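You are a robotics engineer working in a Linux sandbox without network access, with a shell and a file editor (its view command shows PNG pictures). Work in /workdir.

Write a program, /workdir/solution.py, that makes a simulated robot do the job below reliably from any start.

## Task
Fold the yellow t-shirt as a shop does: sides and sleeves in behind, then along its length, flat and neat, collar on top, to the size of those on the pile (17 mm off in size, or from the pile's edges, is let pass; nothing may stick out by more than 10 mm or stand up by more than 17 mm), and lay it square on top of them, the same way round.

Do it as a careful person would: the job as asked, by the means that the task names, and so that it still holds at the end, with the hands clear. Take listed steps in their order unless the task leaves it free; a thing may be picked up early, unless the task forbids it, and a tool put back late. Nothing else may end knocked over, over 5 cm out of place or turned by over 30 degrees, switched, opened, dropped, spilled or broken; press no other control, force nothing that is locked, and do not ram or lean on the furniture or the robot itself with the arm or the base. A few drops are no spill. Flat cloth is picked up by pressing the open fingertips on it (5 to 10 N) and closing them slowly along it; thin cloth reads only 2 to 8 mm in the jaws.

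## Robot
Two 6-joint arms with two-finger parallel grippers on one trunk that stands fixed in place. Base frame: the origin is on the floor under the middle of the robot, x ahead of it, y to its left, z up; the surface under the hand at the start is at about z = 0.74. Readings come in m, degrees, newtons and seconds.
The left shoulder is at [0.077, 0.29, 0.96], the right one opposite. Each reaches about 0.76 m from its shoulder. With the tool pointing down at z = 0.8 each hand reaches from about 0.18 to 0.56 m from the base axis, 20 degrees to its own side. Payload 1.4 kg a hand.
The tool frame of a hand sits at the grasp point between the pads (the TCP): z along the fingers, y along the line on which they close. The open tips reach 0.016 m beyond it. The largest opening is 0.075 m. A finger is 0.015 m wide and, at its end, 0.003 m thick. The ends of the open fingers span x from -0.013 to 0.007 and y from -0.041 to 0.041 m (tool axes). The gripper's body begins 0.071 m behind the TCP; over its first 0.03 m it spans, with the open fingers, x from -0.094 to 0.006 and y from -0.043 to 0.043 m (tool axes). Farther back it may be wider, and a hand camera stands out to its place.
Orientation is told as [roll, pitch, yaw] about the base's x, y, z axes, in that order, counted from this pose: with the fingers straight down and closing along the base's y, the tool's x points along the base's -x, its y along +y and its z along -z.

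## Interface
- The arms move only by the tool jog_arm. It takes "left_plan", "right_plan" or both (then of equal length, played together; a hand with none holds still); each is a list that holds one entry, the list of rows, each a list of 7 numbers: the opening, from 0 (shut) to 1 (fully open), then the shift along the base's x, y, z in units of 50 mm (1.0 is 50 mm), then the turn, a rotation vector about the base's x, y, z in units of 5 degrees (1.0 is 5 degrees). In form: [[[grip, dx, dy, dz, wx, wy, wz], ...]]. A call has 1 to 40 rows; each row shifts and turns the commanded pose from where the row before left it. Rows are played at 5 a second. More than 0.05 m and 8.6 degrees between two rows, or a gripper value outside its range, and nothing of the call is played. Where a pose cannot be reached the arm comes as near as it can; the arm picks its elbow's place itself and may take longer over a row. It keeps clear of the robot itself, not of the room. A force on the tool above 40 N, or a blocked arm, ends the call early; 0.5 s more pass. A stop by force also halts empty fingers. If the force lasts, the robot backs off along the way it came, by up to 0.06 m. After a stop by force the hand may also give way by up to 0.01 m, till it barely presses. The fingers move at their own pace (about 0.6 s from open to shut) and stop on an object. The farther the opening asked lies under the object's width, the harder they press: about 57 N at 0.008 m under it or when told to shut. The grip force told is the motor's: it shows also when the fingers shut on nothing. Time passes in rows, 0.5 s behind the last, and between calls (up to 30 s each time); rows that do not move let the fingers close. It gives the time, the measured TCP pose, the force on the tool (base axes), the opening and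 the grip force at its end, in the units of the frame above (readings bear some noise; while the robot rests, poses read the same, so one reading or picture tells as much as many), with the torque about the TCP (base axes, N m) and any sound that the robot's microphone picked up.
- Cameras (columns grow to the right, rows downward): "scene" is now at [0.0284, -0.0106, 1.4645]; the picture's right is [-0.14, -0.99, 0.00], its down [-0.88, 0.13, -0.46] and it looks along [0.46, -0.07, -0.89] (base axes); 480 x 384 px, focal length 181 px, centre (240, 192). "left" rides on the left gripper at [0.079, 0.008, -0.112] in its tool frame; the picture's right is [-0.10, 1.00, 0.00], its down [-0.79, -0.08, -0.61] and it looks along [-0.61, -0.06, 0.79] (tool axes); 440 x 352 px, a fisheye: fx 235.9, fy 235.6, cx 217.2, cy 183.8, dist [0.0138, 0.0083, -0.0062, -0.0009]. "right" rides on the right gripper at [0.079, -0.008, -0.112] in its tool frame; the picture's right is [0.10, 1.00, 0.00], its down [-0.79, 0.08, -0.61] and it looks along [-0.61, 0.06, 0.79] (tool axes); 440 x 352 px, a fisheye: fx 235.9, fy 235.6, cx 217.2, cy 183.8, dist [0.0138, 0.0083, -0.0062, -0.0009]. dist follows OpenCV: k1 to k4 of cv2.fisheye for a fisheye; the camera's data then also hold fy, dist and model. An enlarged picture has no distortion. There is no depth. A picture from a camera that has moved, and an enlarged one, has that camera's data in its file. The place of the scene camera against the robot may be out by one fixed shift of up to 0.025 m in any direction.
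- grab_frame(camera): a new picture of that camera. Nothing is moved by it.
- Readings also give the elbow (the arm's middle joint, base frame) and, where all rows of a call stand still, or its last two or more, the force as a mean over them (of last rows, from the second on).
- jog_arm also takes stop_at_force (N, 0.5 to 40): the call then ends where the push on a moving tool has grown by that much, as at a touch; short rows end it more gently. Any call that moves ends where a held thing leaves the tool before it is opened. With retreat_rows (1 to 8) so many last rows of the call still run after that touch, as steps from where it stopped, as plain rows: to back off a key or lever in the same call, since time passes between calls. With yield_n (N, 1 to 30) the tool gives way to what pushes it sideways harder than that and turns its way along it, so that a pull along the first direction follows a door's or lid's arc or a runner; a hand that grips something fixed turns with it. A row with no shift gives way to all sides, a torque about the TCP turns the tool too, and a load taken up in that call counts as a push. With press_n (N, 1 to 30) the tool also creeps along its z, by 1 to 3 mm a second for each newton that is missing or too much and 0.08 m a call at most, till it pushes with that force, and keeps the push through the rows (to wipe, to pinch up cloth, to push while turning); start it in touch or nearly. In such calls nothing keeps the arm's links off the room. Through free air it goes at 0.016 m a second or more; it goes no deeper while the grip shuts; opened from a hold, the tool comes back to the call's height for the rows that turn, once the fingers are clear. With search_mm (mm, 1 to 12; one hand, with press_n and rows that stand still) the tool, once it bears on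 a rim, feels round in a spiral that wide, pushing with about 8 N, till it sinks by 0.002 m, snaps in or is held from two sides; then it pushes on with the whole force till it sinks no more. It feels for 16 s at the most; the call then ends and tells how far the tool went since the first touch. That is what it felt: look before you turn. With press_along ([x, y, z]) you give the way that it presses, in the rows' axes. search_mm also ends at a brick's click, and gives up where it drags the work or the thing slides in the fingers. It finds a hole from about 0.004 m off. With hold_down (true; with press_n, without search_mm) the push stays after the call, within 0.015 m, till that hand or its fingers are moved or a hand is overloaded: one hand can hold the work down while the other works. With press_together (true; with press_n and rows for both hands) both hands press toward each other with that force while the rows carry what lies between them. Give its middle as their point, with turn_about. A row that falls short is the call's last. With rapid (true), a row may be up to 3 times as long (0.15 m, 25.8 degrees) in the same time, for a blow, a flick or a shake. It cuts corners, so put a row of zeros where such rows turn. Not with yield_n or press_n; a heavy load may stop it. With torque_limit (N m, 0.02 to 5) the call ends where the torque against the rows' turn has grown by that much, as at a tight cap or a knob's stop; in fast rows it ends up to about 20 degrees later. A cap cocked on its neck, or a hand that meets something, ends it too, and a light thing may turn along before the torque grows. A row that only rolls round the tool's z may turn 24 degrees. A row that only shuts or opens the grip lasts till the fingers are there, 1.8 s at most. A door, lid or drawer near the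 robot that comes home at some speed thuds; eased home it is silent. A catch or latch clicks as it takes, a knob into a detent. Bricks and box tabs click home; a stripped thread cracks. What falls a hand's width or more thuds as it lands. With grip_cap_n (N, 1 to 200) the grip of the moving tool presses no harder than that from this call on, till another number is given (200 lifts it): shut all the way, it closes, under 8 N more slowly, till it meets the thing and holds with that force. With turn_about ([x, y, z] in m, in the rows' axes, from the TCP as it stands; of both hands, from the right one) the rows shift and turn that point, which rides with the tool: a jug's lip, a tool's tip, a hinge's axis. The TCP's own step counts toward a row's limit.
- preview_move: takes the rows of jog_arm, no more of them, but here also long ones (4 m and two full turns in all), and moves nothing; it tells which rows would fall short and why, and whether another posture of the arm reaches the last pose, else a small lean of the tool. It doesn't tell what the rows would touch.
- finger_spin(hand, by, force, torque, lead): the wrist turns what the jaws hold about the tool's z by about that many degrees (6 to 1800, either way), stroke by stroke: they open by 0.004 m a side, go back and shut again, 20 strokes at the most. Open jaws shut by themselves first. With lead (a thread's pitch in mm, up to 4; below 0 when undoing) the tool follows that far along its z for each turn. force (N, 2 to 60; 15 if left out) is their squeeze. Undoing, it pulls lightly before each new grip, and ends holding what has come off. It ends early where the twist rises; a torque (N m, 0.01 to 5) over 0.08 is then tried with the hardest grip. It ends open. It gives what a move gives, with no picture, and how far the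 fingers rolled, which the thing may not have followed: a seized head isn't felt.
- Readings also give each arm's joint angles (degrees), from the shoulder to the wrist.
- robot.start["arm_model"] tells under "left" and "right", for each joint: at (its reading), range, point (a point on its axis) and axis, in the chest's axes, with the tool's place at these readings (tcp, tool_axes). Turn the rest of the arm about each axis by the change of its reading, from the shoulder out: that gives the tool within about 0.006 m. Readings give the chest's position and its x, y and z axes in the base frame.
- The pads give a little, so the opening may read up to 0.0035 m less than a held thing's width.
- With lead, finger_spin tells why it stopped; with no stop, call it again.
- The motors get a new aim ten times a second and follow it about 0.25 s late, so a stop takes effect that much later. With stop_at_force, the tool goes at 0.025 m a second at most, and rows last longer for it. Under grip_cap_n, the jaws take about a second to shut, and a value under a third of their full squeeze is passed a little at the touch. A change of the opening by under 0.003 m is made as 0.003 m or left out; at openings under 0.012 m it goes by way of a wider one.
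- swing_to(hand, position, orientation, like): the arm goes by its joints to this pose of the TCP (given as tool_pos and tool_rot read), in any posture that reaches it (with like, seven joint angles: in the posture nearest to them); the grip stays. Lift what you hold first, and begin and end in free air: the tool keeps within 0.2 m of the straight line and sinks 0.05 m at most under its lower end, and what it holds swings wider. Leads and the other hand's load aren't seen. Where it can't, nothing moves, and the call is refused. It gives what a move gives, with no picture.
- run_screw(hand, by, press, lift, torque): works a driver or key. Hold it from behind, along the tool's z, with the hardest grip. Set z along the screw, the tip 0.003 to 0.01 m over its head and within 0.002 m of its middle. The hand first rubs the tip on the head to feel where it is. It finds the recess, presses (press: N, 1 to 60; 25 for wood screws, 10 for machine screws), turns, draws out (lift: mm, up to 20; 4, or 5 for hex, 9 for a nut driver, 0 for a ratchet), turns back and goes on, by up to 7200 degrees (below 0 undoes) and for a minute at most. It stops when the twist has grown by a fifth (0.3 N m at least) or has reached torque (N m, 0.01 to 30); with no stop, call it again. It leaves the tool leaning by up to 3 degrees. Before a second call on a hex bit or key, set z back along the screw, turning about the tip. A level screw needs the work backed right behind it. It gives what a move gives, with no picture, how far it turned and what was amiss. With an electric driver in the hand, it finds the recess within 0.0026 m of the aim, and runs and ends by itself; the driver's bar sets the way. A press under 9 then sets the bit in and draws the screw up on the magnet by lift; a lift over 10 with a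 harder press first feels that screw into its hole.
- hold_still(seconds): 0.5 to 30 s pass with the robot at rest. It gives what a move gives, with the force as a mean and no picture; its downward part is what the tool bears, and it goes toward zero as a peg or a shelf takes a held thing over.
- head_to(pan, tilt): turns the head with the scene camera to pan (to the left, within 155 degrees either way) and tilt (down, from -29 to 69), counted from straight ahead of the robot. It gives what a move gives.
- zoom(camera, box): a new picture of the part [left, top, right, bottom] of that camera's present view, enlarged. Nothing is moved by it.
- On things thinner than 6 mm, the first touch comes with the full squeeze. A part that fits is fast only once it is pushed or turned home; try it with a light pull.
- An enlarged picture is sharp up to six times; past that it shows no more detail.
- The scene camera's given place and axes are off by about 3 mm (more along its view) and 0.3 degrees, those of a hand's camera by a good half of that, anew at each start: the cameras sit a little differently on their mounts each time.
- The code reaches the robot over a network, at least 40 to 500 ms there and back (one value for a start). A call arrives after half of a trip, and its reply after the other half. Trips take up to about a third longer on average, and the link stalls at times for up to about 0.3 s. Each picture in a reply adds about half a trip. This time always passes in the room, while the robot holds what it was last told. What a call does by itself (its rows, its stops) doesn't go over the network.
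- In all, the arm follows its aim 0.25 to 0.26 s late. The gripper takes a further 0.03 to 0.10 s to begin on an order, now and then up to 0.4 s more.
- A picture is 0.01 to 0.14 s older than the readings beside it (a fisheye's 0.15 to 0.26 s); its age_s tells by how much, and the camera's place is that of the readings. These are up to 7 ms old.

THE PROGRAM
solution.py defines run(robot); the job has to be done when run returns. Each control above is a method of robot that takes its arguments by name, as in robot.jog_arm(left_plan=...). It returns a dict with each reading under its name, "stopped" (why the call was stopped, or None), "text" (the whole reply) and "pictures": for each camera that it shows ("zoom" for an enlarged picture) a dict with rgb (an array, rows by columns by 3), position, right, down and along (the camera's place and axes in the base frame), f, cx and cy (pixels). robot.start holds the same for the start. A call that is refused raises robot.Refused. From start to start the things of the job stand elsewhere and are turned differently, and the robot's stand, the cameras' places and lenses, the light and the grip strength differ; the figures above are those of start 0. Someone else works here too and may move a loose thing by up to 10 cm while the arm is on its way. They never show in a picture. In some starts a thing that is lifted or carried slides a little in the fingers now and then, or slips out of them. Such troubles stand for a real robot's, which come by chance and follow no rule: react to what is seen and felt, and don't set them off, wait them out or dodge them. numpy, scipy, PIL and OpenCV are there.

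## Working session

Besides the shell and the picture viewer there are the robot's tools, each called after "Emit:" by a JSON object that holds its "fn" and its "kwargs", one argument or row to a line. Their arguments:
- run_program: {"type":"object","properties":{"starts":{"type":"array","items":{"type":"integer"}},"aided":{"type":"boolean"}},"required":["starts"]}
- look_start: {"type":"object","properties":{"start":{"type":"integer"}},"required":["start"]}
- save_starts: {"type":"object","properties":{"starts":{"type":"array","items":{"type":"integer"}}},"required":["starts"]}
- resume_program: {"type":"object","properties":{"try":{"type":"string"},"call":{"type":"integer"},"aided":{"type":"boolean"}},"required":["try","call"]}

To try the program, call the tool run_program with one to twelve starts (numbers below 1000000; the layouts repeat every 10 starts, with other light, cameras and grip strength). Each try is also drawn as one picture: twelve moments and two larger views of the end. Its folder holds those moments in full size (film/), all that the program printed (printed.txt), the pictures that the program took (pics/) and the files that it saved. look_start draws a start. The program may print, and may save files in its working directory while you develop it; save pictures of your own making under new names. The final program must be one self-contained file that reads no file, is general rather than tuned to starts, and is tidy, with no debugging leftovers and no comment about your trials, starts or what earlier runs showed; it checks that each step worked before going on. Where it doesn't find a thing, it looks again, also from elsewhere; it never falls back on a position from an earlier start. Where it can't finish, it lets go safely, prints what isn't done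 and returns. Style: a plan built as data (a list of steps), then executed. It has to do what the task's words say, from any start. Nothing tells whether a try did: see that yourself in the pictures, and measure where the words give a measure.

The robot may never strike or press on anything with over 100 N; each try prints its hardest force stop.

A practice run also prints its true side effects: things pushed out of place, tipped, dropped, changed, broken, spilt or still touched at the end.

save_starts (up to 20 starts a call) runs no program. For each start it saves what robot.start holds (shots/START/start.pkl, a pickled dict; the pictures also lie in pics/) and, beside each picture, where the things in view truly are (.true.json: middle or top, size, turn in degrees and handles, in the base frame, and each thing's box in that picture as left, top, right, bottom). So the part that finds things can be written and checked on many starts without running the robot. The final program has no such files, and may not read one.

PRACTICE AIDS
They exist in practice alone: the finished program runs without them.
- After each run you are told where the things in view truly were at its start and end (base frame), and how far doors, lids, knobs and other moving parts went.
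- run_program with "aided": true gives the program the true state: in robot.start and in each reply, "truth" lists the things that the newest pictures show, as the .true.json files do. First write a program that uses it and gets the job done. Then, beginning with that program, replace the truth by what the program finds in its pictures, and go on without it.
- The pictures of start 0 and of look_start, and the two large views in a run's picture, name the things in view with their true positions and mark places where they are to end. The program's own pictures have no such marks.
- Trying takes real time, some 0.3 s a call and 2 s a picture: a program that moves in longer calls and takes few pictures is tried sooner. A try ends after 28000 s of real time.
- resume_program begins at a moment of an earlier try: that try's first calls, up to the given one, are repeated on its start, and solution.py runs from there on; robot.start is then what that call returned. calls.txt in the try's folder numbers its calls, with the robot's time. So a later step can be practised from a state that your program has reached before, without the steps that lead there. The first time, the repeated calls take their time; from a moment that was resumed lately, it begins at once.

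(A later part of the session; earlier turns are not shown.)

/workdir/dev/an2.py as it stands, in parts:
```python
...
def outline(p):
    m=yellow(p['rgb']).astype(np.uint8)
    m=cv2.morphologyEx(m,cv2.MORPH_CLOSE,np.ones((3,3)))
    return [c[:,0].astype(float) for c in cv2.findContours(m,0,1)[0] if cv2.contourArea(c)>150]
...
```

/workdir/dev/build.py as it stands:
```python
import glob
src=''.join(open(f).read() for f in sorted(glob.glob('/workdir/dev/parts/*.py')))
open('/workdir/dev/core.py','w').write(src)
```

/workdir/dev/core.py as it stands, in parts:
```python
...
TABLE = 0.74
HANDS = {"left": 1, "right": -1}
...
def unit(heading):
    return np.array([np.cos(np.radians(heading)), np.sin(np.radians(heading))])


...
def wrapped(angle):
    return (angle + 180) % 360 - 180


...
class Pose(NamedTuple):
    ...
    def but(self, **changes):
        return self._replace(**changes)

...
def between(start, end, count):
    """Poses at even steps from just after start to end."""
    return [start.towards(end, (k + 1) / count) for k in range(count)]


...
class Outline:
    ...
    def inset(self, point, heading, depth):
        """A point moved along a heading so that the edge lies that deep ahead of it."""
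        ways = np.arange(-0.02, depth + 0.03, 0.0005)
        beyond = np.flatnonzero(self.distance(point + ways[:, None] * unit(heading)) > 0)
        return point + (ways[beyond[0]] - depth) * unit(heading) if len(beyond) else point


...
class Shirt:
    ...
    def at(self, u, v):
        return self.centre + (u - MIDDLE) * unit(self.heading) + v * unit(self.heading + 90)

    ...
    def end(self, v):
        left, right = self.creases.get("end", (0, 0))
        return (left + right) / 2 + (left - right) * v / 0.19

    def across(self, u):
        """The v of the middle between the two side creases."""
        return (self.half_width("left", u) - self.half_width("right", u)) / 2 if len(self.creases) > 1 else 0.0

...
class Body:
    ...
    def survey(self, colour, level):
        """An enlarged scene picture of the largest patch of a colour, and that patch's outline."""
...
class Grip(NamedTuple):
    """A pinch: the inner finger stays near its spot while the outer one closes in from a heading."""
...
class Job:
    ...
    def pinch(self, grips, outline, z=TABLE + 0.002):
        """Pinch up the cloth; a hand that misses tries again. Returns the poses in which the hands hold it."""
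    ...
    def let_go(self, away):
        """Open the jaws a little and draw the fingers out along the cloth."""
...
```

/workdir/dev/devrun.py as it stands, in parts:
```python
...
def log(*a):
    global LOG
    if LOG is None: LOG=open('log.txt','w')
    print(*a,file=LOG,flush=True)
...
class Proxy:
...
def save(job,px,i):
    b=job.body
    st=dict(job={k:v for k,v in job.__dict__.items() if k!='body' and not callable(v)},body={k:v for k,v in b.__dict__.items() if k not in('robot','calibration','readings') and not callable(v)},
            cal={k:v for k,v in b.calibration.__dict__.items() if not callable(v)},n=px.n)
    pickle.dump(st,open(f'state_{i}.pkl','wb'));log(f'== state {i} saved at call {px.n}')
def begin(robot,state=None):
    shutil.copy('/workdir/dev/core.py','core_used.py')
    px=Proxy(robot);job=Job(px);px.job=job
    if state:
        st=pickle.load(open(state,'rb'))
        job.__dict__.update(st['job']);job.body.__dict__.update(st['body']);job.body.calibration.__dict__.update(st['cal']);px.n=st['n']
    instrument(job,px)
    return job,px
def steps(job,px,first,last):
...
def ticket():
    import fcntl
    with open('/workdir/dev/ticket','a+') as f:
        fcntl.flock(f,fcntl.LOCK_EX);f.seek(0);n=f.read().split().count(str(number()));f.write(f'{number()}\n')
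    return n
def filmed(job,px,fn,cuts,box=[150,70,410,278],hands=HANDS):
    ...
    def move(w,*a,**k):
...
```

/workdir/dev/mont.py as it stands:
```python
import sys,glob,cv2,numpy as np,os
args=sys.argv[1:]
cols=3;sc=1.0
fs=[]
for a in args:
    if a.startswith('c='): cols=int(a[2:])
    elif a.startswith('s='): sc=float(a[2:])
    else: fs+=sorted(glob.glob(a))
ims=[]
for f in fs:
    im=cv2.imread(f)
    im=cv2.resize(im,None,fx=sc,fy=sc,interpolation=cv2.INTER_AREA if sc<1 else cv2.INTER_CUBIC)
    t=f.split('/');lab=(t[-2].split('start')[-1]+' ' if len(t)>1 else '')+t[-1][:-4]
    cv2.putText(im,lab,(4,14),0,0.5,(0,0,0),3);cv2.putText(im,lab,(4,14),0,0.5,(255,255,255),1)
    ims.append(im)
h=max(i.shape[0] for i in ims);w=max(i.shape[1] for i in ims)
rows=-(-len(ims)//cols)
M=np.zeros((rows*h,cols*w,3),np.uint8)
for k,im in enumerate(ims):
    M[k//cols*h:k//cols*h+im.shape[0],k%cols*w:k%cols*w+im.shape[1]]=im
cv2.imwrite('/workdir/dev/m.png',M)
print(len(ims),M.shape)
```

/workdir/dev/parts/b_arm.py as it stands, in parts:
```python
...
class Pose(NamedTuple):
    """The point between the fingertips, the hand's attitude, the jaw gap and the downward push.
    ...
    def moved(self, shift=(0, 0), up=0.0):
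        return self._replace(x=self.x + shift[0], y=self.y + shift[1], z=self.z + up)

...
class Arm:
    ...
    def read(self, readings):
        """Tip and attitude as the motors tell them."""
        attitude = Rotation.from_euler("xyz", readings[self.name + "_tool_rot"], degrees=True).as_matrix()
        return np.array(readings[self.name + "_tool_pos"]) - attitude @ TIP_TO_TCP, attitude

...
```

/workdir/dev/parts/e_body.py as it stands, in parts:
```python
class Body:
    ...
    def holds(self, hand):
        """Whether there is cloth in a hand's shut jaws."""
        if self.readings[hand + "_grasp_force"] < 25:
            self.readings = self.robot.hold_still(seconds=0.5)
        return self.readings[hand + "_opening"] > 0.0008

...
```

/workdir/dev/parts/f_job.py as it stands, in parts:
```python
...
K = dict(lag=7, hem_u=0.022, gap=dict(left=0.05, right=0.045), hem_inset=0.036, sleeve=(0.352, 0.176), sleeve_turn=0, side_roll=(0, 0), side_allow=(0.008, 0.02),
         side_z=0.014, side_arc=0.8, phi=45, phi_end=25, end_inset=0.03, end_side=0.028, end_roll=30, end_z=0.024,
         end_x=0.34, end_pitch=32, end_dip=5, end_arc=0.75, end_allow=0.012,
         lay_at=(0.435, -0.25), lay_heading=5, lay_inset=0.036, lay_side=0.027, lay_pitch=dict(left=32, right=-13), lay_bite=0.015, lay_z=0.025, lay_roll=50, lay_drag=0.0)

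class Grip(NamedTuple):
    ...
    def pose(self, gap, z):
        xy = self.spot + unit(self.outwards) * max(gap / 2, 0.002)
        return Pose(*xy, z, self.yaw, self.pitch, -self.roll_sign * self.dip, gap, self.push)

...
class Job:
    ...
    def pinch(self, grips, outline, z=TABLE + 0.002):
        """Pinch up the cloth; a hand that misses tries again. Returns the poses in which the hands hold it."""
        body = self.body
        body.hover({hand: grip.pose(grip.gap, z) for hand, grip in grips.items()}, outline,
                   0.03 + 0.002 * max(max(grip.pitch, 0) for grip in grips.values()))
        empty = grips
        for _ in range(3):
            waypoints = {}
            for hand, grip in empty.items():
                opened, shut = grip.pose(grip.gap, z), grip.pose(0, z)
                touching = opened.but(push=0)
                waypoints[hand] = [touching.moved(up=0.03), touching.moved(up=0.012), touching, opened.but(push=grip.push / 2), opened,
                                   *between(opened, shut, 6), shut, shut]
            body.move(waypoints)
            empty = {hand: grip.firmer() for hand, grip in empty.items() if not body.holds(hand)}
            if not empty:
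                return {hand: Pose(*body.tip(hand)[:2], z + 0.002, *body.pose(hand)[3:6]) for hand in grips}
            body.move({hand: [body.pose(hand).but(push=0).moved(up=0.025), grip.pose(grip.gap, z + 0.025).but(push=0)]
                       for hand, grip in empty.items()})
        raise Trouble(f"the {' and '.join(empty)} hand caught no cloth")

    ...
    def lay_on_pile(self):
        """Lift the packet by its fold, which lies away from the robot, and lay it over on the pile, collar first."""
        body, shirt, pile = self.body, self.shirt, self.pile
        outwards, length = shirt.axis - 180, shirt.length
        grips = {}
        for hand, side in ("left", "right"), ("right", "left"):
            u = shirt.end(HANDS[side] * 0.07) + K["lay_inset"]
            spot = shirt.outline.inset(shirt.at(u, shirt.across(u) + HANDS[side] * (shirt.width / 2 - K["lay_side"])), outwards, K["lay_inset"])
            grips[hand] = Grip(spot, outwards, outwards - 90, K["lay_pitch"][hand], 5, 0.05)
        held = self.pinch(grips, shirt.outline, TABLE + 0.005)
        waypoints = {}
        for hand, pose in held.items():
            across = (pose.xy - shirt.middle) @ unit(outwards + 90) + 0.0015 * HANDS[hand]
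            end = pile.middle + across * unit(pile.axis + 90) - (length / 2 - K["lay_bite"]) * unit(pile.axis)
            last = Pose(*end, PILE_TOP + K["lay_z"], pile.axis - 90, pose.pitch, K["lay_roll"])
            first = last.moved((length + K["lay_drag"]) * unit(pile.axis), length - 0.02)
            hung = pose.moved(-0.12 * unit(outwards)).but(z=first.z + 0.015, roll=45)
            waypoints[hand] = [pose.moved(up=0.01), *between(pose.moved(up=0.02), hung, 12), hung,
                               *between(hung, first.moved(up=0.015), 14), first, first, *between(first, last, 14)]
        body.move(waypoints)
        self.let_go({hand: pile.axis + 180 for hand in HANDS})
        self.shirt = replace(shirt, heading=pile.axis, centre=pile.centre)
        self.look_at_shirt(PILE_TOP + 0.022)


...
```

View /workdir/dev/m.png

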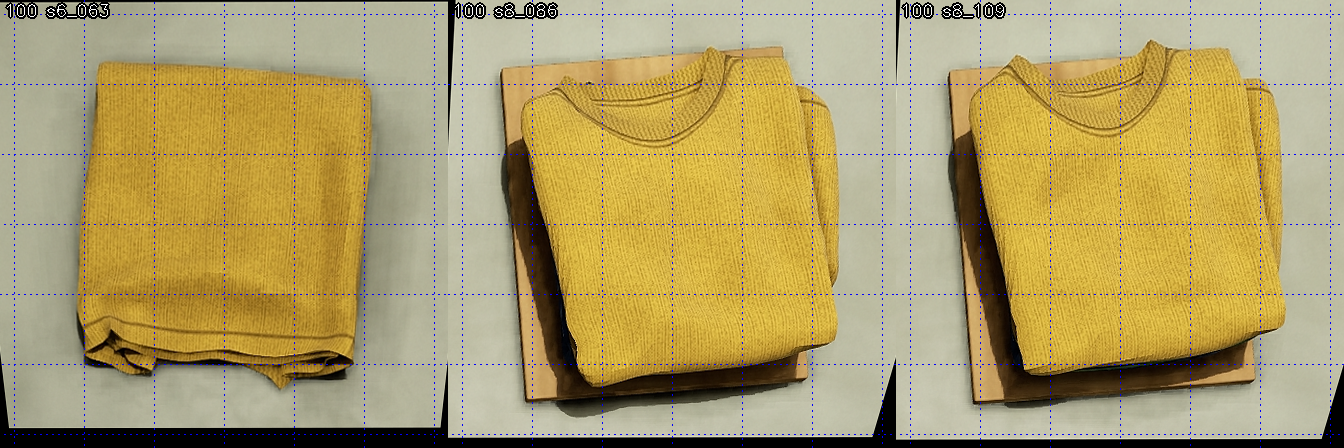

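```bash
cd /workdir; python - <<'E'
import re
f='dev/parts/f_job.py';s=open(f).read()
s=s.replace("""        xy = self.spot + unit(self.outwards) * max(gap / 2, 0.002)
        return Pose(*xy, z, self.yaw,""","""        out, up = max(gap / 2, 0.002) * unit(self.dip)
        return Pose(*self.spot + out * unit(self.outwards), z + up, self.yaw,""")
s=s.replace("lay_drag=0.0)","lay_drag=0.0, lay_dip=5, lay_pull=0.0015, lay_gap=0.05)")
s=s.replace('K["lay_pitch"][hand], 5, 0.05)','K["lay_pitch"][hand], K["lay_dip"], K["lay_gap"])')
s=s.replace("+ 0.0015 * HANDS[hand]",'+ K["lay_pull"] * HANDS[hand]')
s=s.replace("hung = pose.moved(-0.12 * unit(outwards))",'hung = pose.moved(-0.12 * unit(outwards) + K["lay_pull"] * HANDS[hand] * unit(outwards + 90))')
open(f,'w').write(s)
f='dev/parts/e_body.py';s=open(f).read()
s=s.replace('_grasp_force"] < 25','_grasp_force"] < 8')
open(f,'w').write(s)
f='dev/devrun.py';s=open(f).read()
s=s.replace("if k not in('robot','calibration','readings') and not callable(v)","if k not in('robot','calibration','readings','move') and not callable(v)")
s+='''
def skew(t):
    c=np.array(t['own_corners'])[:,:2];n=np.array(t['neck'][:2]);C=np.array(t['corners'])[:,:2]
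    hem=c[:2].mean(0);d=c[1]-c[0];w=np.linalg.norm(d);d/=w
    return f"hemspread={w*1000:.0f} neck-hem lateral={(n-hem)@d*1000:.0f} along={(n-hem)@np.array([-d[1],d[0]])*1000:.0f} sides={np.round(np.linalg.norm(C-np.roll(C,1,0),axis=1)*1000)} top={t['top_z']}"
'''
open(f,'w').write(s)
E
python dev/dry.py '[0]' 'K.update(lay_pitch=dict(left=20,right=-20),lay_dip=12,lay_inset=.03,lay_side=.022)' | tail -22
cat > solution.py <<'E'
import sys; sys.path.insert(0,'/workdir/dev')
from devrun import *
def run(robot):
    K.update(lay_bite=.02,lay_pitch=dict(left=20,right=-20),lay_dip=12,lay_inset=.03,lay_side=.022,lay_pull=.007,lay_z=.032)
    job,px=begin(robot,'/workdir/runs/020_start100/state_7.pkl');filmed(job,px,'lay_on_pile',[1,14],box=[170,90,370,250])
    steps(job,px,8,9)
    log(px.truth);log(skew(px.truth))
E
```

```text
     park         n= 13 
lay the shirt on the pile 109
     hover        n= 15 llean=-15@12 rlean=-8@12
     pinch        n= 13 llean=-9@0 rlean=-3@0
     lay_on_pile  n= 44 lplate=24@43 rplate=21@43 rJ6=8@10 llean=-14@27
     let_go       n=  7 lplate=13@4 rplate=21@0
     park         n= 17 
push the pile back 133
     hover        n= 13 rJ6=6@11 rlean=-8@11
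     push_board   n= 26 rJ6=6@6 rlean=-8@0
   pile 0 [ 0.484 -0.418] 16.0
     park         n= 12 
turn the shirt across the table : llean=-30#0 rlean=-21#0
fold the near side in : 
draw the shirt nearer : 
fold the far side in : llean=-2#0
turn the collar towards the robot : lplate=13#0 lJ6=9#0 rlean=-34#0
fold the hem up to the shoulders : ltable=33#0 rtable=32#0 hands=26#0 llean=-17#0 rlean=-17#0
push the pile within reach of both hands : rlean=-6#0
lay the shirt on the pile : lplate=13#0 rplate=21#0 rJ6=8#0 llean=-15#0 rlean=-8#0
push the pile back : rJ6=6#0 rlean=-8#0
time 145.10000000000002
```

```bash
cd /workdir; python dev/dry.py '[0]' 'K.update(lay_pitch=dict(left=30,right=-30),lay_dip=9,lay_inset=.03,lay_side=.022)' | grep -A5 "^lay the shirt on the pile [0-9]"
cat > solution.py <<'E'
import sys; sys.path.insert(0,'/workdir/dev')
from devrun import *
def open_end(job,dip=15,pitch=15,inset=.032,v=.068,pull=.005):
    body,shirt=job.body,job.shirt
    out=shirt.axis;length=shirt.length;grips={}
    for hand,sign in HANDS.items():
        spot=shirt.at(.44-inset,shirt.across(.42)-sign*v)
        grips[hand]=Grip(spot,out,out+90*sign-360*(sign>0)-0*sign if sign>0 else out-90,pitch,dip,.05)
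    held=job.pinch(grips,shirt.outline,TABLE+.004)
    w={}
    for hand,pose in held.items():
        pose=pose._replace(yaw=wrapped(pose.yaw));sign=HANDS[hand]
        top=pose.moved([0.0,sign*pull],length-.01).but(roll=0)
        first=top.moved([-.06,0],-.015)
        last=first.moved([length-.02,0]).but(z=TABLE+.03,pitch=25)
        w[hand]=[pose.moved(up=.01),*between(pose.moved(up=.02),top.moved([.06,0]),10),top.moved(up=.03),first.moved(up=.03),first,*between(first,last,14)]
    body.move(w)
    job.let_go({h:0 for h in HANDS})
    body.survey(yellow,.76)
def run(robot):
    n=ticket()
    if n==0:
        K.update(lay_bite=.02,lay_pitch=dict(left=30,right=-30),lay_dip=9,lay_inset=.03,lay_side=.022,lay_pull=.007,lay_z=.032)
        job,px=begin(robot,'/workdir/runs/020_start100/state_7.pkl');filmed(job,px,'lay_on_pile',[1,14],box=[170,90,370,250])
        steps(job,px,8,9)
    else:
        job,px=begin(robot,'/workdir/runs/017_start100/state_6.pkl');filmed(job,px,'open_end',[1,12,21],box=[150,100,330,290]);px.tag='b'
        open_end(job)
    log(px.truth);log(skew(px.truth))
E
rm -f dev/ticket; python - <<'E'
import sys,pickle;sys.path.insert(0,'dev')
from core import *
s=pickle.load(open('runs/017_start100/state_6.pkl','rb'))['job']['shirt'];print(s.axis,s.at(.408,.068),s.at(.408,-.068),s.length)
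E
```

```text
lay the shirt on the pile 109
     hover        n= 14 rJ4=12@7 llean=-9@12 rlean=-2@9
     pinch        n= 14 rtable=27@11 llean=-4@0
     lay_on_pile  n= 44 lplate=24@43 llean=-5@27
     let_go       n=  7 lplate=15@4 rplate=22@4
     park         n= 17 
175.08093223824233 [ 0.3253509  -0.05670174] [0.33751648 0.07875305] 0.22951887334855658
```

Emit:
{"fn": "resume_program", "kwargs": {
  "try": "020_start100",
  "call": 71,
  "aided": true
}}

```text
start 100: the program ran to its end; ended at 138 s after 10 calls; force stops 0; side effects: shirt pile was pushed out of place; shirt board was pushed out of place; shirt pile is still touched; shirt is still touched; picture: runs/022_start100/film.png
truly, at the start (base frame, m): yellow t-shirt middle [0.549, -0.022, 0.742], its own corners (two of the hem, then the upper outer ends) [[0.32, -0.191, 0.742], [0.316, 0.142, 0.742], [0.661, 0.232, 0.743], [0.667, -0.273, 0.743]], the middle of its top edge [0.752, -0.019, 0.742], 100% lying open; folded green t-shirt middle [0.484, -0.418, 0.78], turned -74.0 degrees; folded blue t-shirt middle [0.493, -0.406, 0.759], turned -76.0 degrees; linen board middle [0.488, -0.412, 0.744], turned -75.0 degrees
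truly, at the end (base frame, m): yellow t-shirt middle [0.43, 0.012, 0.752], its own corners (two of the hem, then the upper outer ends) [[0.319, 0.079, 0.744], [0.311, -0.04, 0.744], [0.398, -0.025, 0.754], [0.392, 0.066, 0.752]], the middle of its top edge [0.327, 0.023, 0.744], 28% lying open; folded blue t-shirt middle [0.498, -0.235, 0.759], turned -94.0 degrees; folded green t-shirt middle [0.512, -0.235, 0.78], turned -93.0 degrees; linen board middle [0.432, -0.244, 0.744], turned -84.0 degrees
TROUBLE 8 the right hand caught no cloth
```

Emit:
{"fn": "resume_program", "kwargs": {
  "try": "017_start100",
  "call": 63,
  "aided": true
}}

```text
start 100: the program crashed; ended at 109 s after 1 calls; force stops 0; side effects: none; picture: runs/023_start100/film.png
truly, at the start (base frame, m): yellow t-shirt middle [0.549, -0.022, 0.742], its own corners (two of the hem, then the upper outer ends) [[0.32, -0.191, 0.742], [0.316, 0.142, 0.742], [0.661, 0.232, 0.743], [0.667, -0.273, 0.743]], the middle of its top edge [0.752, -0.019, 0.742], 100% lying open; folded green t-shirt middle [0.484, -0.418, 0.78], turned -74.0 degrees; folded blue t-shirt middle [0.493, -0.406, 0.759], turned -76.0 degrees; linen board middle [0.488, -0.412, 0.744], turned -75.0 degrees
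truly, at the end (base frame, m): yellow t-shirt middle [0.423, 0.006, 0.752], its own corners (two of the hem, then the upper outer ends) [[0.308, 0.067, 0.744], [0.305, -0.047, 0.744], [0.392, -0.031, 0.754], [0.384, 0.06, 0.752]], the middle of its top edge [0.321, 0.014, 0.746], 29% lying open; folded green t-shirt middle [0.484, -0.418, 0.78], turned -74.0 degrees; folded blue t-shirt middle [0.493, -0.406, 0.759], turned -76.0 degrees; linen board middle [0.488, -0.412, 0.744], turned -75.0 degrees
Traceback (most recent call last):
  File "solution.py", line 28, in run
    open_end(job)
    ~~~~~~~~^^^^^
  File "solution.py", line 9, in open_end
    held=job.pinch(grips,shirt.outline,TABLE+.004)
  File "/workdir/dev/core.py", line 633, in pinch
    body.hover({hand: grip.pose(grip.gap, z) for hand, grip in grips.items()}, outline,
    ~~~~~~~~~~^^^^^^^^^^^^^^^^^^^^^^^^^^^^^^^^^^^^^^^^^^^^^^^^^^^^^^^^^^^^^^^^^^^^^^^^^
  File "/workdir/dev/core.py", line 537, in hover
    self.move({hand: [pose.but(z=0.88, push=0), pose.but(push=0).moved(up=height)] for hand, pose in poses.items()})
    ~~~~~~~~~^^^^^^^^^^^^^^^^^^^^^^^^^^^^^^^^^^^^^^^^^^^^^^^^^^^^^^^^^^^^^^^^^^^^^^^^^^^^^^^^^^^^^^^^^^^^^^^^^^^^^^^
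  File "/workdir/dev/devrun.py", line 91, in move
    if sys._getframe(1).f_code.co_name!=fn or n<=max(cuts): return old(w,*a,**k)
                                                                   ~~~^^^^^^^^^^
  File "/workdir/dev/core.py", line 523, in move
    raise Trouble(f"a move ended early ({stop})")
core.Trouble: a move ended early (out of reach)
```

```bash
cd /workdir; cut -c1-260 runs/022_start100/log.txt; cut -c1-500 runs/023_start100/log.txt
```

```text
## 8 lay the shirt on the pile
   72 move       t=123 w=5 l p=[517  75 839] o=[-95  30  -9] err=[ 1.7 -0.8 -3.3] F=[11.6 -2.6  2.1] op=50.0 gf=0
   72 move       t=123 w=5 r p=[504 -84 839] o=[-95 -30  -9] err=[-0.9 -1.5 -1.4] F=[-0.5 -0.8  1.9] op=50.0 gf=0
   73 sight l True [1. 5.] innov [ 5.3 -0.2  2.1 -0.4  0.1  0.7] sd [1.7 2.6 2.1 0.7 0.5 0.6]
   74 sight r True [1.  6.8] innov [ 4.9 -3.4  4.5  0.8  0.6 -0.4] sd [1.4 1.7 2.4 0.8 0.6 0.6]
   75 move       t=127 w=40 l p=[494  77 745] o=[-95  30  -9] err=[14.8 -2.   8.9] F=[ 7.4 -0.5  7.2] op=7.4 gf=10
   75 move       t=127 w=40 r p=[482 -82 745] o=[-95 -30  -9] err=[35.9 -1.5 25.1] F=[ 7.1 -0.3 12.9] op=0.0 gf=40
   76 move       t=128 w=54 r p=[504 -84 775] o=[-95 -30 -10] err=[-1.2  2.9 10.8] F=[-12.4   0.    5.9] op=58.1 gf=0
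   77 move       t=131 w=84 r p=[478 -82 745] o=[-95 -30 -10] err=[40.4 -0.7 24. ] F=[ 8.1  0.5 13.5] op=0.0 gf=44
   78 move       t=133 w=98 r p=[504 -84 777] o=[-95 -30 -12] err=[ 0.9  2.2 10. ] F=[-3.8  0.4  4.1] op=65.7 gf=0
   79 move       t=136 w=127 r p=[474 -81 745] o=[-95 -30 -12] err=[44.1 -2.6 20.5] F=[10.3  1.1 14.1] op=0.0 gf=44
   80 move       t=138 w=145 r p=[504 -84 779] o=[-95 -30 -14] err=[ 0.8  4.6 11.1] F=[-6.6  0.   4.2] op=74.1 gf=0
TROUBLE the right hand caught no cloth
{'name': 'yellow t-shirt', 'centre': [0.43, 0.012, 0.752], 'corners': [[0.314, -0.075, 0.77], [0.523, -0.087, 0.753], [0.515, 0.095, 0.742], [0.334, 0.121, 0.744]], 'top_z': 0.776, 'own_corners': [[0.319, 0.079, 0.744], [0.311, -0.04, 0.744], [0.398, -0.025, 0
hemspread=119 neck-hem lateral=-4 along=12 sides=[197. 209. 182. 183.] top=0.776
   64 move       t=109 w=3 l p=[313  81 810] o=[-95  15  15] err=[-4.4 12.4 67.3] F=[-4.1  5.7 -0.1] op=50.0 gf=0
   64 move       t=109 w=3 r p=[301 -55 810] o=[ 85  15 -15] err=[ -3.7 -23.   71.3] F=[ 0.9 -0.8  1.1] op=50.3 gf=0
      ['left hand out of reach, approached as far as the arm can: row 15 (row 15: the arm would meet the other arm; short by 0.012 m and 3.0 degrees)', 'right hand out of reach, approached as far as the arm can: row 15 (row 15: the arm would meet the other arm; short by 0.024 m and 4.0 degrees)']
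```

View /workdir/runs/022_start100/film.png

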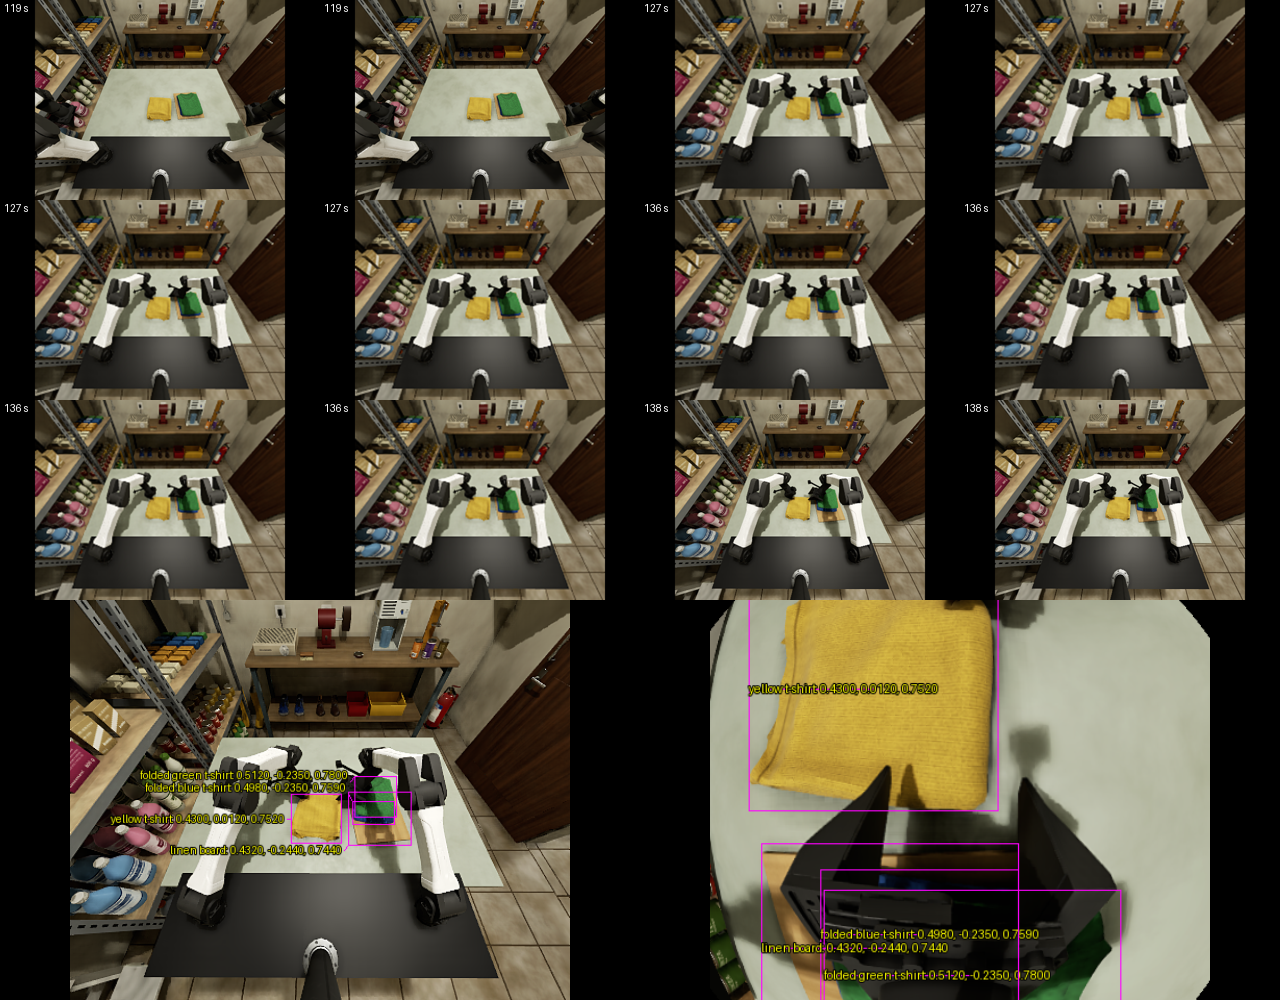

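```bash
cd /workdir
cat > solution.py <<'E'
import sys; sys.path.insert(0,'/workdir/dev')
from devrun import *
def open_end(job,dip=15,pitch=31,inset=.032,v=.07,pull=.005):
    body,shirt=job.body,job.shirt
    out=shirt.axis;length=shirt.length;grips={}
    for hand,sign in HANDS.items():
        spot=shirt.at(.44-inset,shirt.across(.42)-sign*v)
        grips[hand]=Grip(spot,out,wrapped(out+90*sign),pitch,dip,.05)
    held=job.pinch(grips,shirt.outline,TABLE+.003)
    w={}
    for hand,pose in held.items():
        sign=HANDS[hand]
        top=pose.moved([0.0,sign*pull],length-.01).but(roll=0)
        first=top.moved([-.04,0],-.015)
        last=first.moved([length-.02,0]).but(z=TABLE+.03)
        w[hand]=[pose.moved(up=.01),*between(pose.moved(up=.02),top.moved([.06,0]),10),top.moved(up=.03),first.moved(up=.03),first,*between(first,last,14)]
    body.move(w)
    job.let_go({h:0 for h in HANDS})
    body.survey(yellow,.76)
def fold_end(job,dip=9,pitch=31,inset=.03,side=.022,pull=.007):
    body,shirt=job.body,job.shirt
    out=shirt.axis-180;length=shirt.length;grips={}
    for hand,s in ("left", "right"), ("right", "left"):
        u = shirt.end(HANDS[s] * 0.07) + inset
        spot = shirt.outline.inset(shirt.at(u, shirt.across(u) + HANDS[s] * (shirt.width / 2 - side)), out, inset)
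        grips[hand]=Grip(spot,out,out-90*HANDS[hand],pitch,dip,.05)
    held=job.pinch(grips,shirt.outline,TABLE+.004)
    w={}
    for hand,pose in held.items():
        sign=HANDS[hand]
        hung=pose.moved([-.1,sign*pull],length+.02).but(roll=45*sign)
        first=hung.moved([.15,0],-.04)
        last=first.moved([.02-length,0]).but(z=TABLE+.03,roll=45*sign)
        w[hand]=[pose.moved(up=.01),*between(pose.moved(up=.02),hung,12),*between(hung,first.moved(up=.04),5),first,*between(first,last,14)]
    body.move(w)
    job.let_go({h:180 for h in HANDS})
    body.survey(yellow,.76)
def run(robot):
    n=ticket()
    job,px=begin(robot,'/workdir/runs/017_start100/state_6.pkl');px.tag='b'
    if n==0:
        filmed(job,px,'fold_end',[1,13],box=[150,90,330,270]);fold_end(job)
    else:
        filmed(job,px,'open_end',[1,12,27],box=[150,100,330,290]);open_end(job)
    log(px.truth);log(skew(px.truth))
E
rm -f dev/ticket
```

```text
(no output)
```

Emit:
{"fn": "resume_program", "kwargs": {
  "try": "017_start100",
  "call": 63,
  "aided": true
}}

```text
start 100: the program ran to its end; ended at 135 s after 20 calls; force stops 0; side effects: none; picture: runs/024_start100/film.png
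truly, at the start (base frame, m): yellow t-shirt middle [0.549, -0.022, 0.742], its own corners (two of the hem, then the upper outer ends) [[0.32, -0.191, 0.742], [0.316, 0.142, 0.742], [0.661, 0.232, 0.743], [0.667, -0.273, 0.743]], the middle of its top edge [0.752, -0.019, 0.742], 100% lying open; folded green t-shirt middle [0.484, -0.418, 0.78], turned -74.0 degrees; folded blue t-shirt middle [0.493, -0.406, 0.759], turned -76.0 degrees; linen board middle [0.488, -0.412, 0.744], turned -75.0 degrees
truly, at the end (base frame, m): yellow t-shirt middle [0.423, -0.001, 0.753], its own corners (two of the hem, then the upper outer ends) [[0.526, 0.063, 0.749], [0.502, -0.102, 0.745], [0.473, -0.041, 0.75], [0.477, 0.054, 0.756]], the middle of its top edge [0.54, -0.001, 0.742], 31% lying open; folded green t-shirt middle [0.484, -0.418, 0.78], turned -74.0 degrees; folded blue t-shirt middle [0.493, -0.406, 0.759], turned -76.0 degrees; linen board middle [0.488, -0.412, 0.744], turned -75.0 degrees
```

Emit:
{"fn": "resume_program", "kwargs": {
  "try": "017_start100",
  "call": 63,
  "aided": true
}}

```text
start 100: the program crashed; ended at 112 s after 4 calls; force stops 1, the hardest at 40 N; side effects: shirt is still touched; picture: runs/025_start100/film.png
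truly, at the start (base frame, m): yellow t-shirt middle [0.549, -0.022, 0.742], its own corners (two of the hem, then the upper outer ends) [[0.32, -0.191, 0.742], [0.316, 0.142, 0.742], [0.661, 0.232, 0.743], [0.667, -0.273, 0.743]], the middle of its top edge [0.752, -0.019, 0.742], 100% lying open; folded green t-shirt middle [0.484, -0.418, 0.78], turned -74.0 degrees; folded blue t-shirt middle [0.493, -0.406, 0.759], turned -76.0 degrees; linen board middle [0.488, -0.412, 0.744], turned -75.0 degrees
truly, at the end (base frame, m): yellow t-shirt middle [0.423, 0.006, 0.752], its own corners (two of the hem, then the upper outer ends) [[0.308, 0.067, 0.744], [0.305, -0.046, 0.744], [0.392, -0.031, 0.754], [0.384, 0.06, 0.752]], the middle of its top edge [0.321, 0.014, 0.746], 29% lying open; folded blue t-shirt middle [0.493, -0.406, 0.759], turned -76.0 degrees; linen board middle [0.488, -0.412, 0.744], turned -75.0 degrees; folded green t-shirt middle [0.484, -0.418, 0.78], turned -74.0 degrees
Traceback (most recent call last):
  File "solution.py", line 44, in run
    filmed(job,px,'open_end',[1,12,27],box=[150,100,330,290]);open_end(job)
                                                              ~~~~~~~~^^^^^
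  File "solution.py", line 9, in open_end
    held=job.pinch(grips,shirt.outline,TABLE+.003)
  File "/workdir/dev/core.py", line 643, in pinch
    body.move(waypoints)
    ~~~~~~~~~^^^^^^^^^^^
  File "/workdir/dev/devrun.py", line 91, in move
    if sys._getframe(1).f_code.co_name!=fn or n<=max(cuts): return old(w,*a,**k)
                                                                   ~~~^^^^^^^^^^
  File "/workdir/dev/core.py", line 523, in move
    raise Trouble(f"a move ended early ({stop})")
core.Trouble: a move ended early (stopped in row 6 (right hand): the force on the tool passed its limit at 40 N (the readings are from after the stop); the commanded pose is now the measured one)
```

```bash
cd /workdir; cut -c1-200 runs/024_start100/log.txt | tail -22; cut -c1-200 runs/025_start100/log.txt; python dev/mont.py c=4 s=0.8 'runs/024_start100/bf*_zoom.png' 'runs/024_start100/b_*_zoom.png' 'runs/024_start100/bf*_left.png' 'runs/024_start100/bf*_right.png'
```

```text
   64 move       t=110 w=4 l p=[517  75 840] o=[-95  31  -9] err=[ 2.5 -0.8  0.1] F=[ 4.2 -0.3  1.5] op=50.0 gf=0
   64 move       t=110 w=4 r p=[504 -84 840] o=[85 31  9] err=[-1.2 -0.9 -0.9] F=[7.6 1.2 1.2] op=50.0 gf=0
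   65 sight l True [1. 9.] innov [ 8.3  0.8  1.7 -0.1  0.1  0.3] sd [1.3 2.5 2.1 0.8 0.5 0.7]
   66 sight r True [0.8 9.9] innov [ 4.2  1.4  5.   1.6  0.6 -0.8] sd [1.8 2.6 2.2 0.8 0.5 0.6]
   67 move       t=114 w=36 l p=[494  77 744] o=[-95  31  -9] err=[14.7 -1.8  9.4] F=[ 7.5 -0.4  7.2] op=7.0 gf=11
   67 move       t=114 w=36 r p=[482 -82 744] o=[85 31  9] err=[13.3 -2.   4.7] F=[ 7.3 -0.4  6.8] op=6.7 gf=9
   68 move       t=115 w=46 l p=[509  75 756] o=[-95  31  -9] err=[ 1.4 -1.1  1.1] F=[ 4.8 -1.2 -0.1] op=6.8 gf=9
   68 move       t=115 w=46 r p=[495 -84 756] o=[85 31  9] err=[ 0.8 -1.9 -1.6] F=[7.7 2.1 0.1] op=6.5 gf=7
   72 move       t=118 w=77 l p=[409  82 996] o=[-95  31  45] err=[-2.9 -0.4 -1.5] F=[ 6.1 -2.3  2.5] op=4.0 gf=57
   72 move       t=118 w=77 r p=[395 -91 996] o=[ 85  31 -45] err=[-2.5  2.1 -0.7] F=[4.5 3.1 1.9] op=4.2 gf=57
   76 move       t=123 w=132 l p=[349  82 770] o=[-95  31  45] err=[-5.5 -3.  -2.9] F=[ 1.5 -1.2  4.5] op=4.0 gf=57
   76 move       t=123 w=132 r p=[336 -91 770] o=[ 85  31 -45] err=[-1.   4.2  0.4] F=[2.6 0.7 5. ] op=4.2 gf=58
   80 move       t=130 w=178 l p=[314  82 830] o=[-95  31  45] err=[-0.4  0.  -2. ] F=[ 1.2 -0.2 -6.5] op=18.1 gf=0
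   80 move       t=130 w=178 r p=[301 -91 830] o=[ 85  31 -45] err=[-0.6 -1.1 -0.1] F=[ 2.3 -1.3 -8.2] op=18.2 gf=0
   81 move       t=134 w=184 l p=[200 520 920] o=[0 0 0] err=[-1.6 -2.7 -2.6] F=[-3.7 -4.1 -2.6] op=0.0 gf=43
   81 move       t=134 w=184 r p=[ 200 -520  920] o=[0 0 0] err=[-0.5  1.7  0.6] F=[-4.1  6.8 -3.8] op=0.0 gf=44
{'name': 'yellow t-shirt', 'centre': [0.423, -0.001, 0.753], 'corners': [[0.338, 0.098, 0.754], [0.322, -0.086, 0.768], [0.527, -0.1, 0.749], [0.535, 0.089, 0.753]], 'top_z': 0.773, 'own_corners': [[0
hemspread=167 neck-hem lateral=-22 along=23 sides=[197. 185. 205. 189.] top=0.773
   64 move       t=110 w=5 l p=[314  83 841] o=[-95  31  15] err=[-0.9 -0.2 -1.1] F=[0.8 0.6 4.4] op=50.0 gf=0
   64 move       t=110 w=5 r p=[301 -57 841] o=[ 85  31 -15] err=[ 0.5 -1.3 -0.6] F=[-0.3  0.2  4.9] op=50.3 gf=0
   65 sight l True [1.  1.5] innov [-2.5  1.6 -1.6  0.2  0.4  0. ] sd [1.3 2.  1.7 0.7 0.5 0.7]
   66 sight r True [1. 2.] innov [-2.5 -2.5 -0.8 -0.6  0.1 -0. ] sd [1.7 2.2 1.9 0.6 0.5 0.6]
   67 move       t=112 w=20 l p=[336  81 744] o=[-95  31  15] err=[-23.6   3.4   9.1] F=[ 0.1  0.2 -0.1] op=50.0 gf=0 STOP=stopped in row 6 (right hand): the force on the tool passed its limit at 40 N
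   67 move       t=112 w=20 r p=[323 -59 744] o=[ 85  31 -15] err=[-25.4   0.9   7.4] F=[-0.5 -0.9  0.6] op=50.3 gf=0 STOP=stopped in row 6 (right hand): the force on the tool passed its limit at 40 N
      ['stops so far: 1, the hardest at 40 N', 'stopped in row 6 (right hand): the force on the tool passed its limit at 40 N (the readings are from after the stop); the commanded pose is now the meas
10 (921, 1536, 3)
```

View /workdir/dev/m.png

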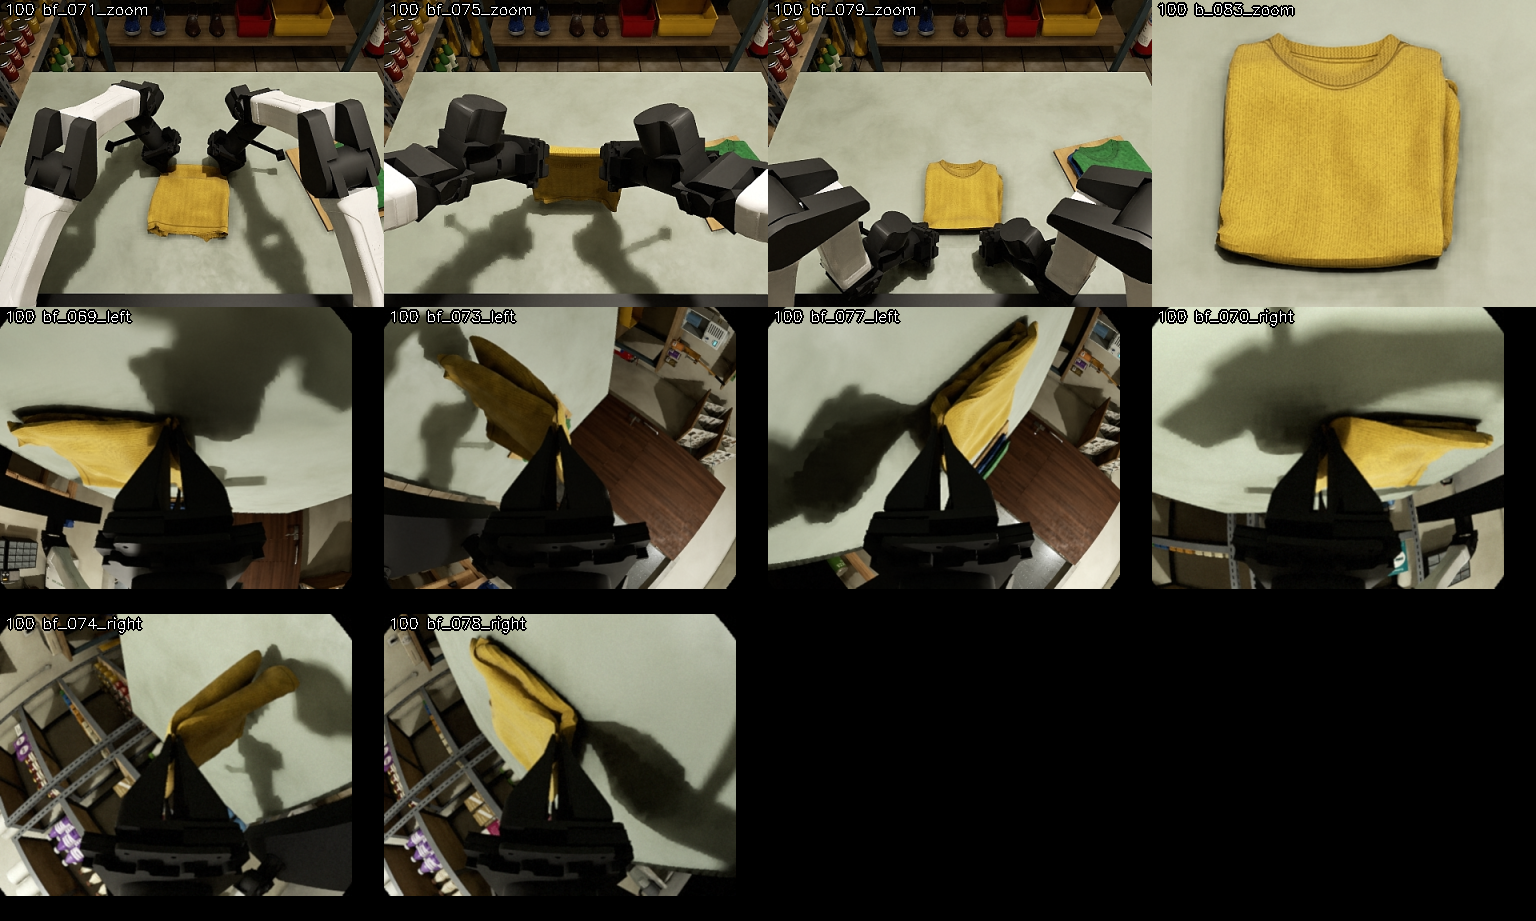

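```bash
cd /workdir; ls runs/025_start100/film | tail -4; tail -c 1500 runs/025_start100/calls.txt; python - <<'E'
import cv2
im=cv2.imread('/workdir/runs/025_start100/film.png');cv2.imwrite('/workdir/dev/m.png',im[600:])
E
```

```text
08_112s.png
09_112s.png
10_112s.png
11_112s.png
1 2.9 s jog_arm
2 4.0 s head_to
3 4.1 s grab_frame
4 4.3 s zoom
5 5.0 s grab_frame
6 5.2 s zoom
7 5.5 s grab_frame
8 5.7 s zoom
9 10.1 s jog_arm
10 10.2 s grab_frame
11 10.4 s grab_frame
12 16.6 s jog_arm
13 20.9 s jog_arm
14 20.9 s grab_frame
15 21.1 s zoom
16 25.2 s jog_arm
17 25.2 s grab_frame
18 25.4 s grab_frame
19 28.4 s jog_arm
20 31.4 s jog_arm
21 31.5 s zoom
22 31.7 s zoom
23 34.4 s jog_arm
24 38.2 s jog_arm
25 38.4 s grab_frame
26 38.5 s zoom
27 43.1 s jog_arm
28 43.1 s grab_frame
29 43.4 s grab_frame
30 46.7 s jog_arm
31 50.3 s jog_arm
32 50.4 s grab_frame
33 50.5 s zoom
34 55.0 s jog_arm
35 55.1 s grab_frame
36 55.3 s grab_frame
37 58.3 s jog_arm
38 61.3 s jog_arm
39 61.4 s zoom
40 61.5 s zoom
41 63.8 s jog_arm
42 67.6 s jog_arm
43 67.7 s grab_frame
44 67.9 s zoom
45 72.6 s jog_arm
46 72.7 s grab_frame
47 73.0 s grab_frame
48 79.0 s jog_arm
49 84.0 s jog_arm
50 84.0 s grab_frame
51 84.2 s zoom
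52 88.7 s jog_arm
53 88.8 s grab_frame
54 89.0 s grab_frame
55 92.0 s jog_arm
56 98.2 s jog_arm
57 98.3 s grab_frame
58 98.5 s grab_frame
59 98.7 s zoom
60 100.9 s jog_arm
61 105.4 s jog_arm
62 105.5 s grab_frame
63 105.7 s zoom
64 109.5 s jog_arm
65 109.6 s grab_frame
66 109.8 s grab_frame
67 111.6 s jog_arm
```

View /workdir/dev/m.png

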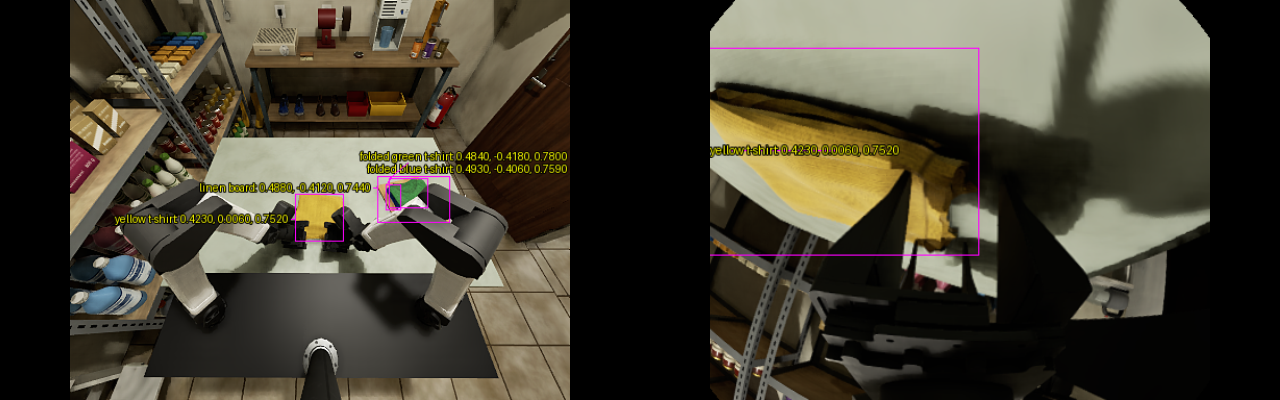

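```bash
cd /workdir
python - <<'E'
f='dev/parts/f_job.py';s=open(f).read()
s=s.replace("[touching.moved(up=0.03), touching.moved(up=0.012), touching, opened.but(push=grip.push / 2), opened,","[*(touching.moved(up=up) for up in (0.03, 0.016, 0.008, 0.002)), *between(touching, opened, 3),")
open(f,'w').write(s)
s=open('solution.py').read()
s=s[:s.index('def run(')]+'''def run(robot):
    n=ticket()
    job,px=begin(robot,'/workdir/runs/017_start100/state_6.pkl');px.tag='b'
    filmed(job,px,'fold_end',[13],box=[150,90,330,270]);fold_end(job,pitch=35,side=.043,pull=.005)
    log(px.truth);log(skew(px.truth))
'''
open('solution.py','w').write(s)
E
python dev/build.py
```

```text
(no output)
```

Emit:
{"fn": "resume_program", "kwargs": {
  "try": "017_start100",
  "call": 63,
  "aided": true
}}

```text
start 100: the program ran to its end; ended at 134 s after 16 calls; force stops 0; side effects: none; picture: runs/026_start100/film.png
truly, at the start (base frame, m): yellow t-shirt middle [0.549, -0.022, 0.742], its own corners (two of the hem, then the upper outer ends) [[0.32, -0.191, 0.742], [0.316, 0.142, 0.742], [0.661, 0.232, 0.743], [0.667, -0.273, 0.743]], the middle of its top edge [0.752, -0.019, 0.742], 100% lying open; folded green t-shirt middle [0.484, -0.418, 0.78], turned -74.0 degrees; folded blue t-shirt middle [0.493, -0.406, 0.759], turned -76.0 degrees; linen board middle [0.488, -0.412, 0.744], turned -75.0 degrees
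truly, at the end (base frame, m): yellow t-shirt middle [0.438, -0.006, 0.753], its own corners (two of the hem, then the upper outer ends) [[0.545, 0.087, 0.748], [0.518, -0.094, 0.747], [0.48, -0.049, 0.75], [0.498, 0.073, 0.754]], the middle of its top edge [0.553, -0.023, 0.742], 32% lying open; folded green t-shirt middle [0.484, -0.418, 0.78], turned -74.0 degrees; folded blue t-shirt middle [0.493, -0.406, 0.759], turned -76.0 degrees; linen board middle [0.488, -0.412, 0.744], turned -75.0 degrees
```

```bash
cd /workdir; cut -c1-160 runs/026_start100/log.txt | grep -v "p=\[ *200"; python dev/mont.py c=4 s=0.8 'runs/026_start100/bf*_zoom.png' 'runs/026_start100/b_*_zoom.png' 'runs/026_start100/bf*_left.png' 'runs/026_start100/bf*_right.png'
```

```text
   64 move       t=110 w=4 l p=[516  54 848] o=[-95  35  -9] err=[ 1.8 -0.3  0. ] F=[-16.1   5.   -0.5] op=50.0 gf=0
   64 move       t=110 w=4 r p=[506 -63 848] o=[85 35  9] err=[ 0.6 -1.2  2. ] F=[-2.8 -1.   1.2] op=50.0 gf=0
   65 sight l True [1.  2.8] innov [ 0.8  2.2 -0.6 -0.5 -0.6 -1. ] sd [2.5 2.4 2.3 0.8 0.5 0.6]
   66 sight r True [ 0.8 11.8] innov [ 3.9  1.5  6.   1.9  0.8 -0.7] sd [1.9 2.6 2.2 0.8 0.5 0.6]
   67 move       t=114 w=46 l p=[493  56 744] o=[-95  35  -9] err=[15.4 -4.9 10.9] F=[ 7.8 -1.2  7.3] op=4.2 gf=20
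   67 move       t=114 w=46 r p=[484 -61 744] o=[85 35  9] err=[14.7  1.   9.3] F=[ 9.4 -0.2  7.6] op=6.8 gf=17
   68 move       t=117 w=94 l p=[408  56 996] o=[-95  35  45] err=[-2.4 -0.7  0.1] F=[ 4.1 -1.8 -0.7] op=3.4 gf=15
   68 move       t=117 w=94 r p=[398 -65 996] o=[ 85  35 -45] err=[-2.4 -0.4 -2.2] F=[5.8 2.8 1.3] op=6.5 gf=15
   72 move       t=122 w=155 l p=[349  56 770] o=[-95  35  45] err=[-1.8 -3.  -1. ] F=[2.1 0.1 4.6] op=3.4 gf=15
   72 move       t=122 w=155 r p=[339 -65 770] o=[ 85  35 -45] err=[-0.4  0.3 -0.2] F=[1.8 0.7 4. ] op=6.5 gf=14
   76 move       t=130 w=201 l p=[314  56 830] o=[-95  35  45] err=[-2.5  0.7 -2. ] F=[ 0.5  0.2 -5.3] op=18.4 gf=0
   76 move       t=130 w=201 r p=[304 -65 830] o=[ 85  35 -45] err=[ 0.4 -2.  -0.3] F=[ 1.7 -0.5  1.9] op=18.4 gf=0
{'name': 'yellow t-shirt', 'centre': [0.438, -0.006, 0.753], 'corners': [[0.33, -0.095, 0.763], [0.537, -0.113, 0.753], [0.551, 0.086, 0.76], [0.35, 0.086, 0.76
hemspread=183 neck-hem lateral=16 along=24 sides=[182. 208. 199. 201.] top=0.778
7 (614, 1536, 3)
```

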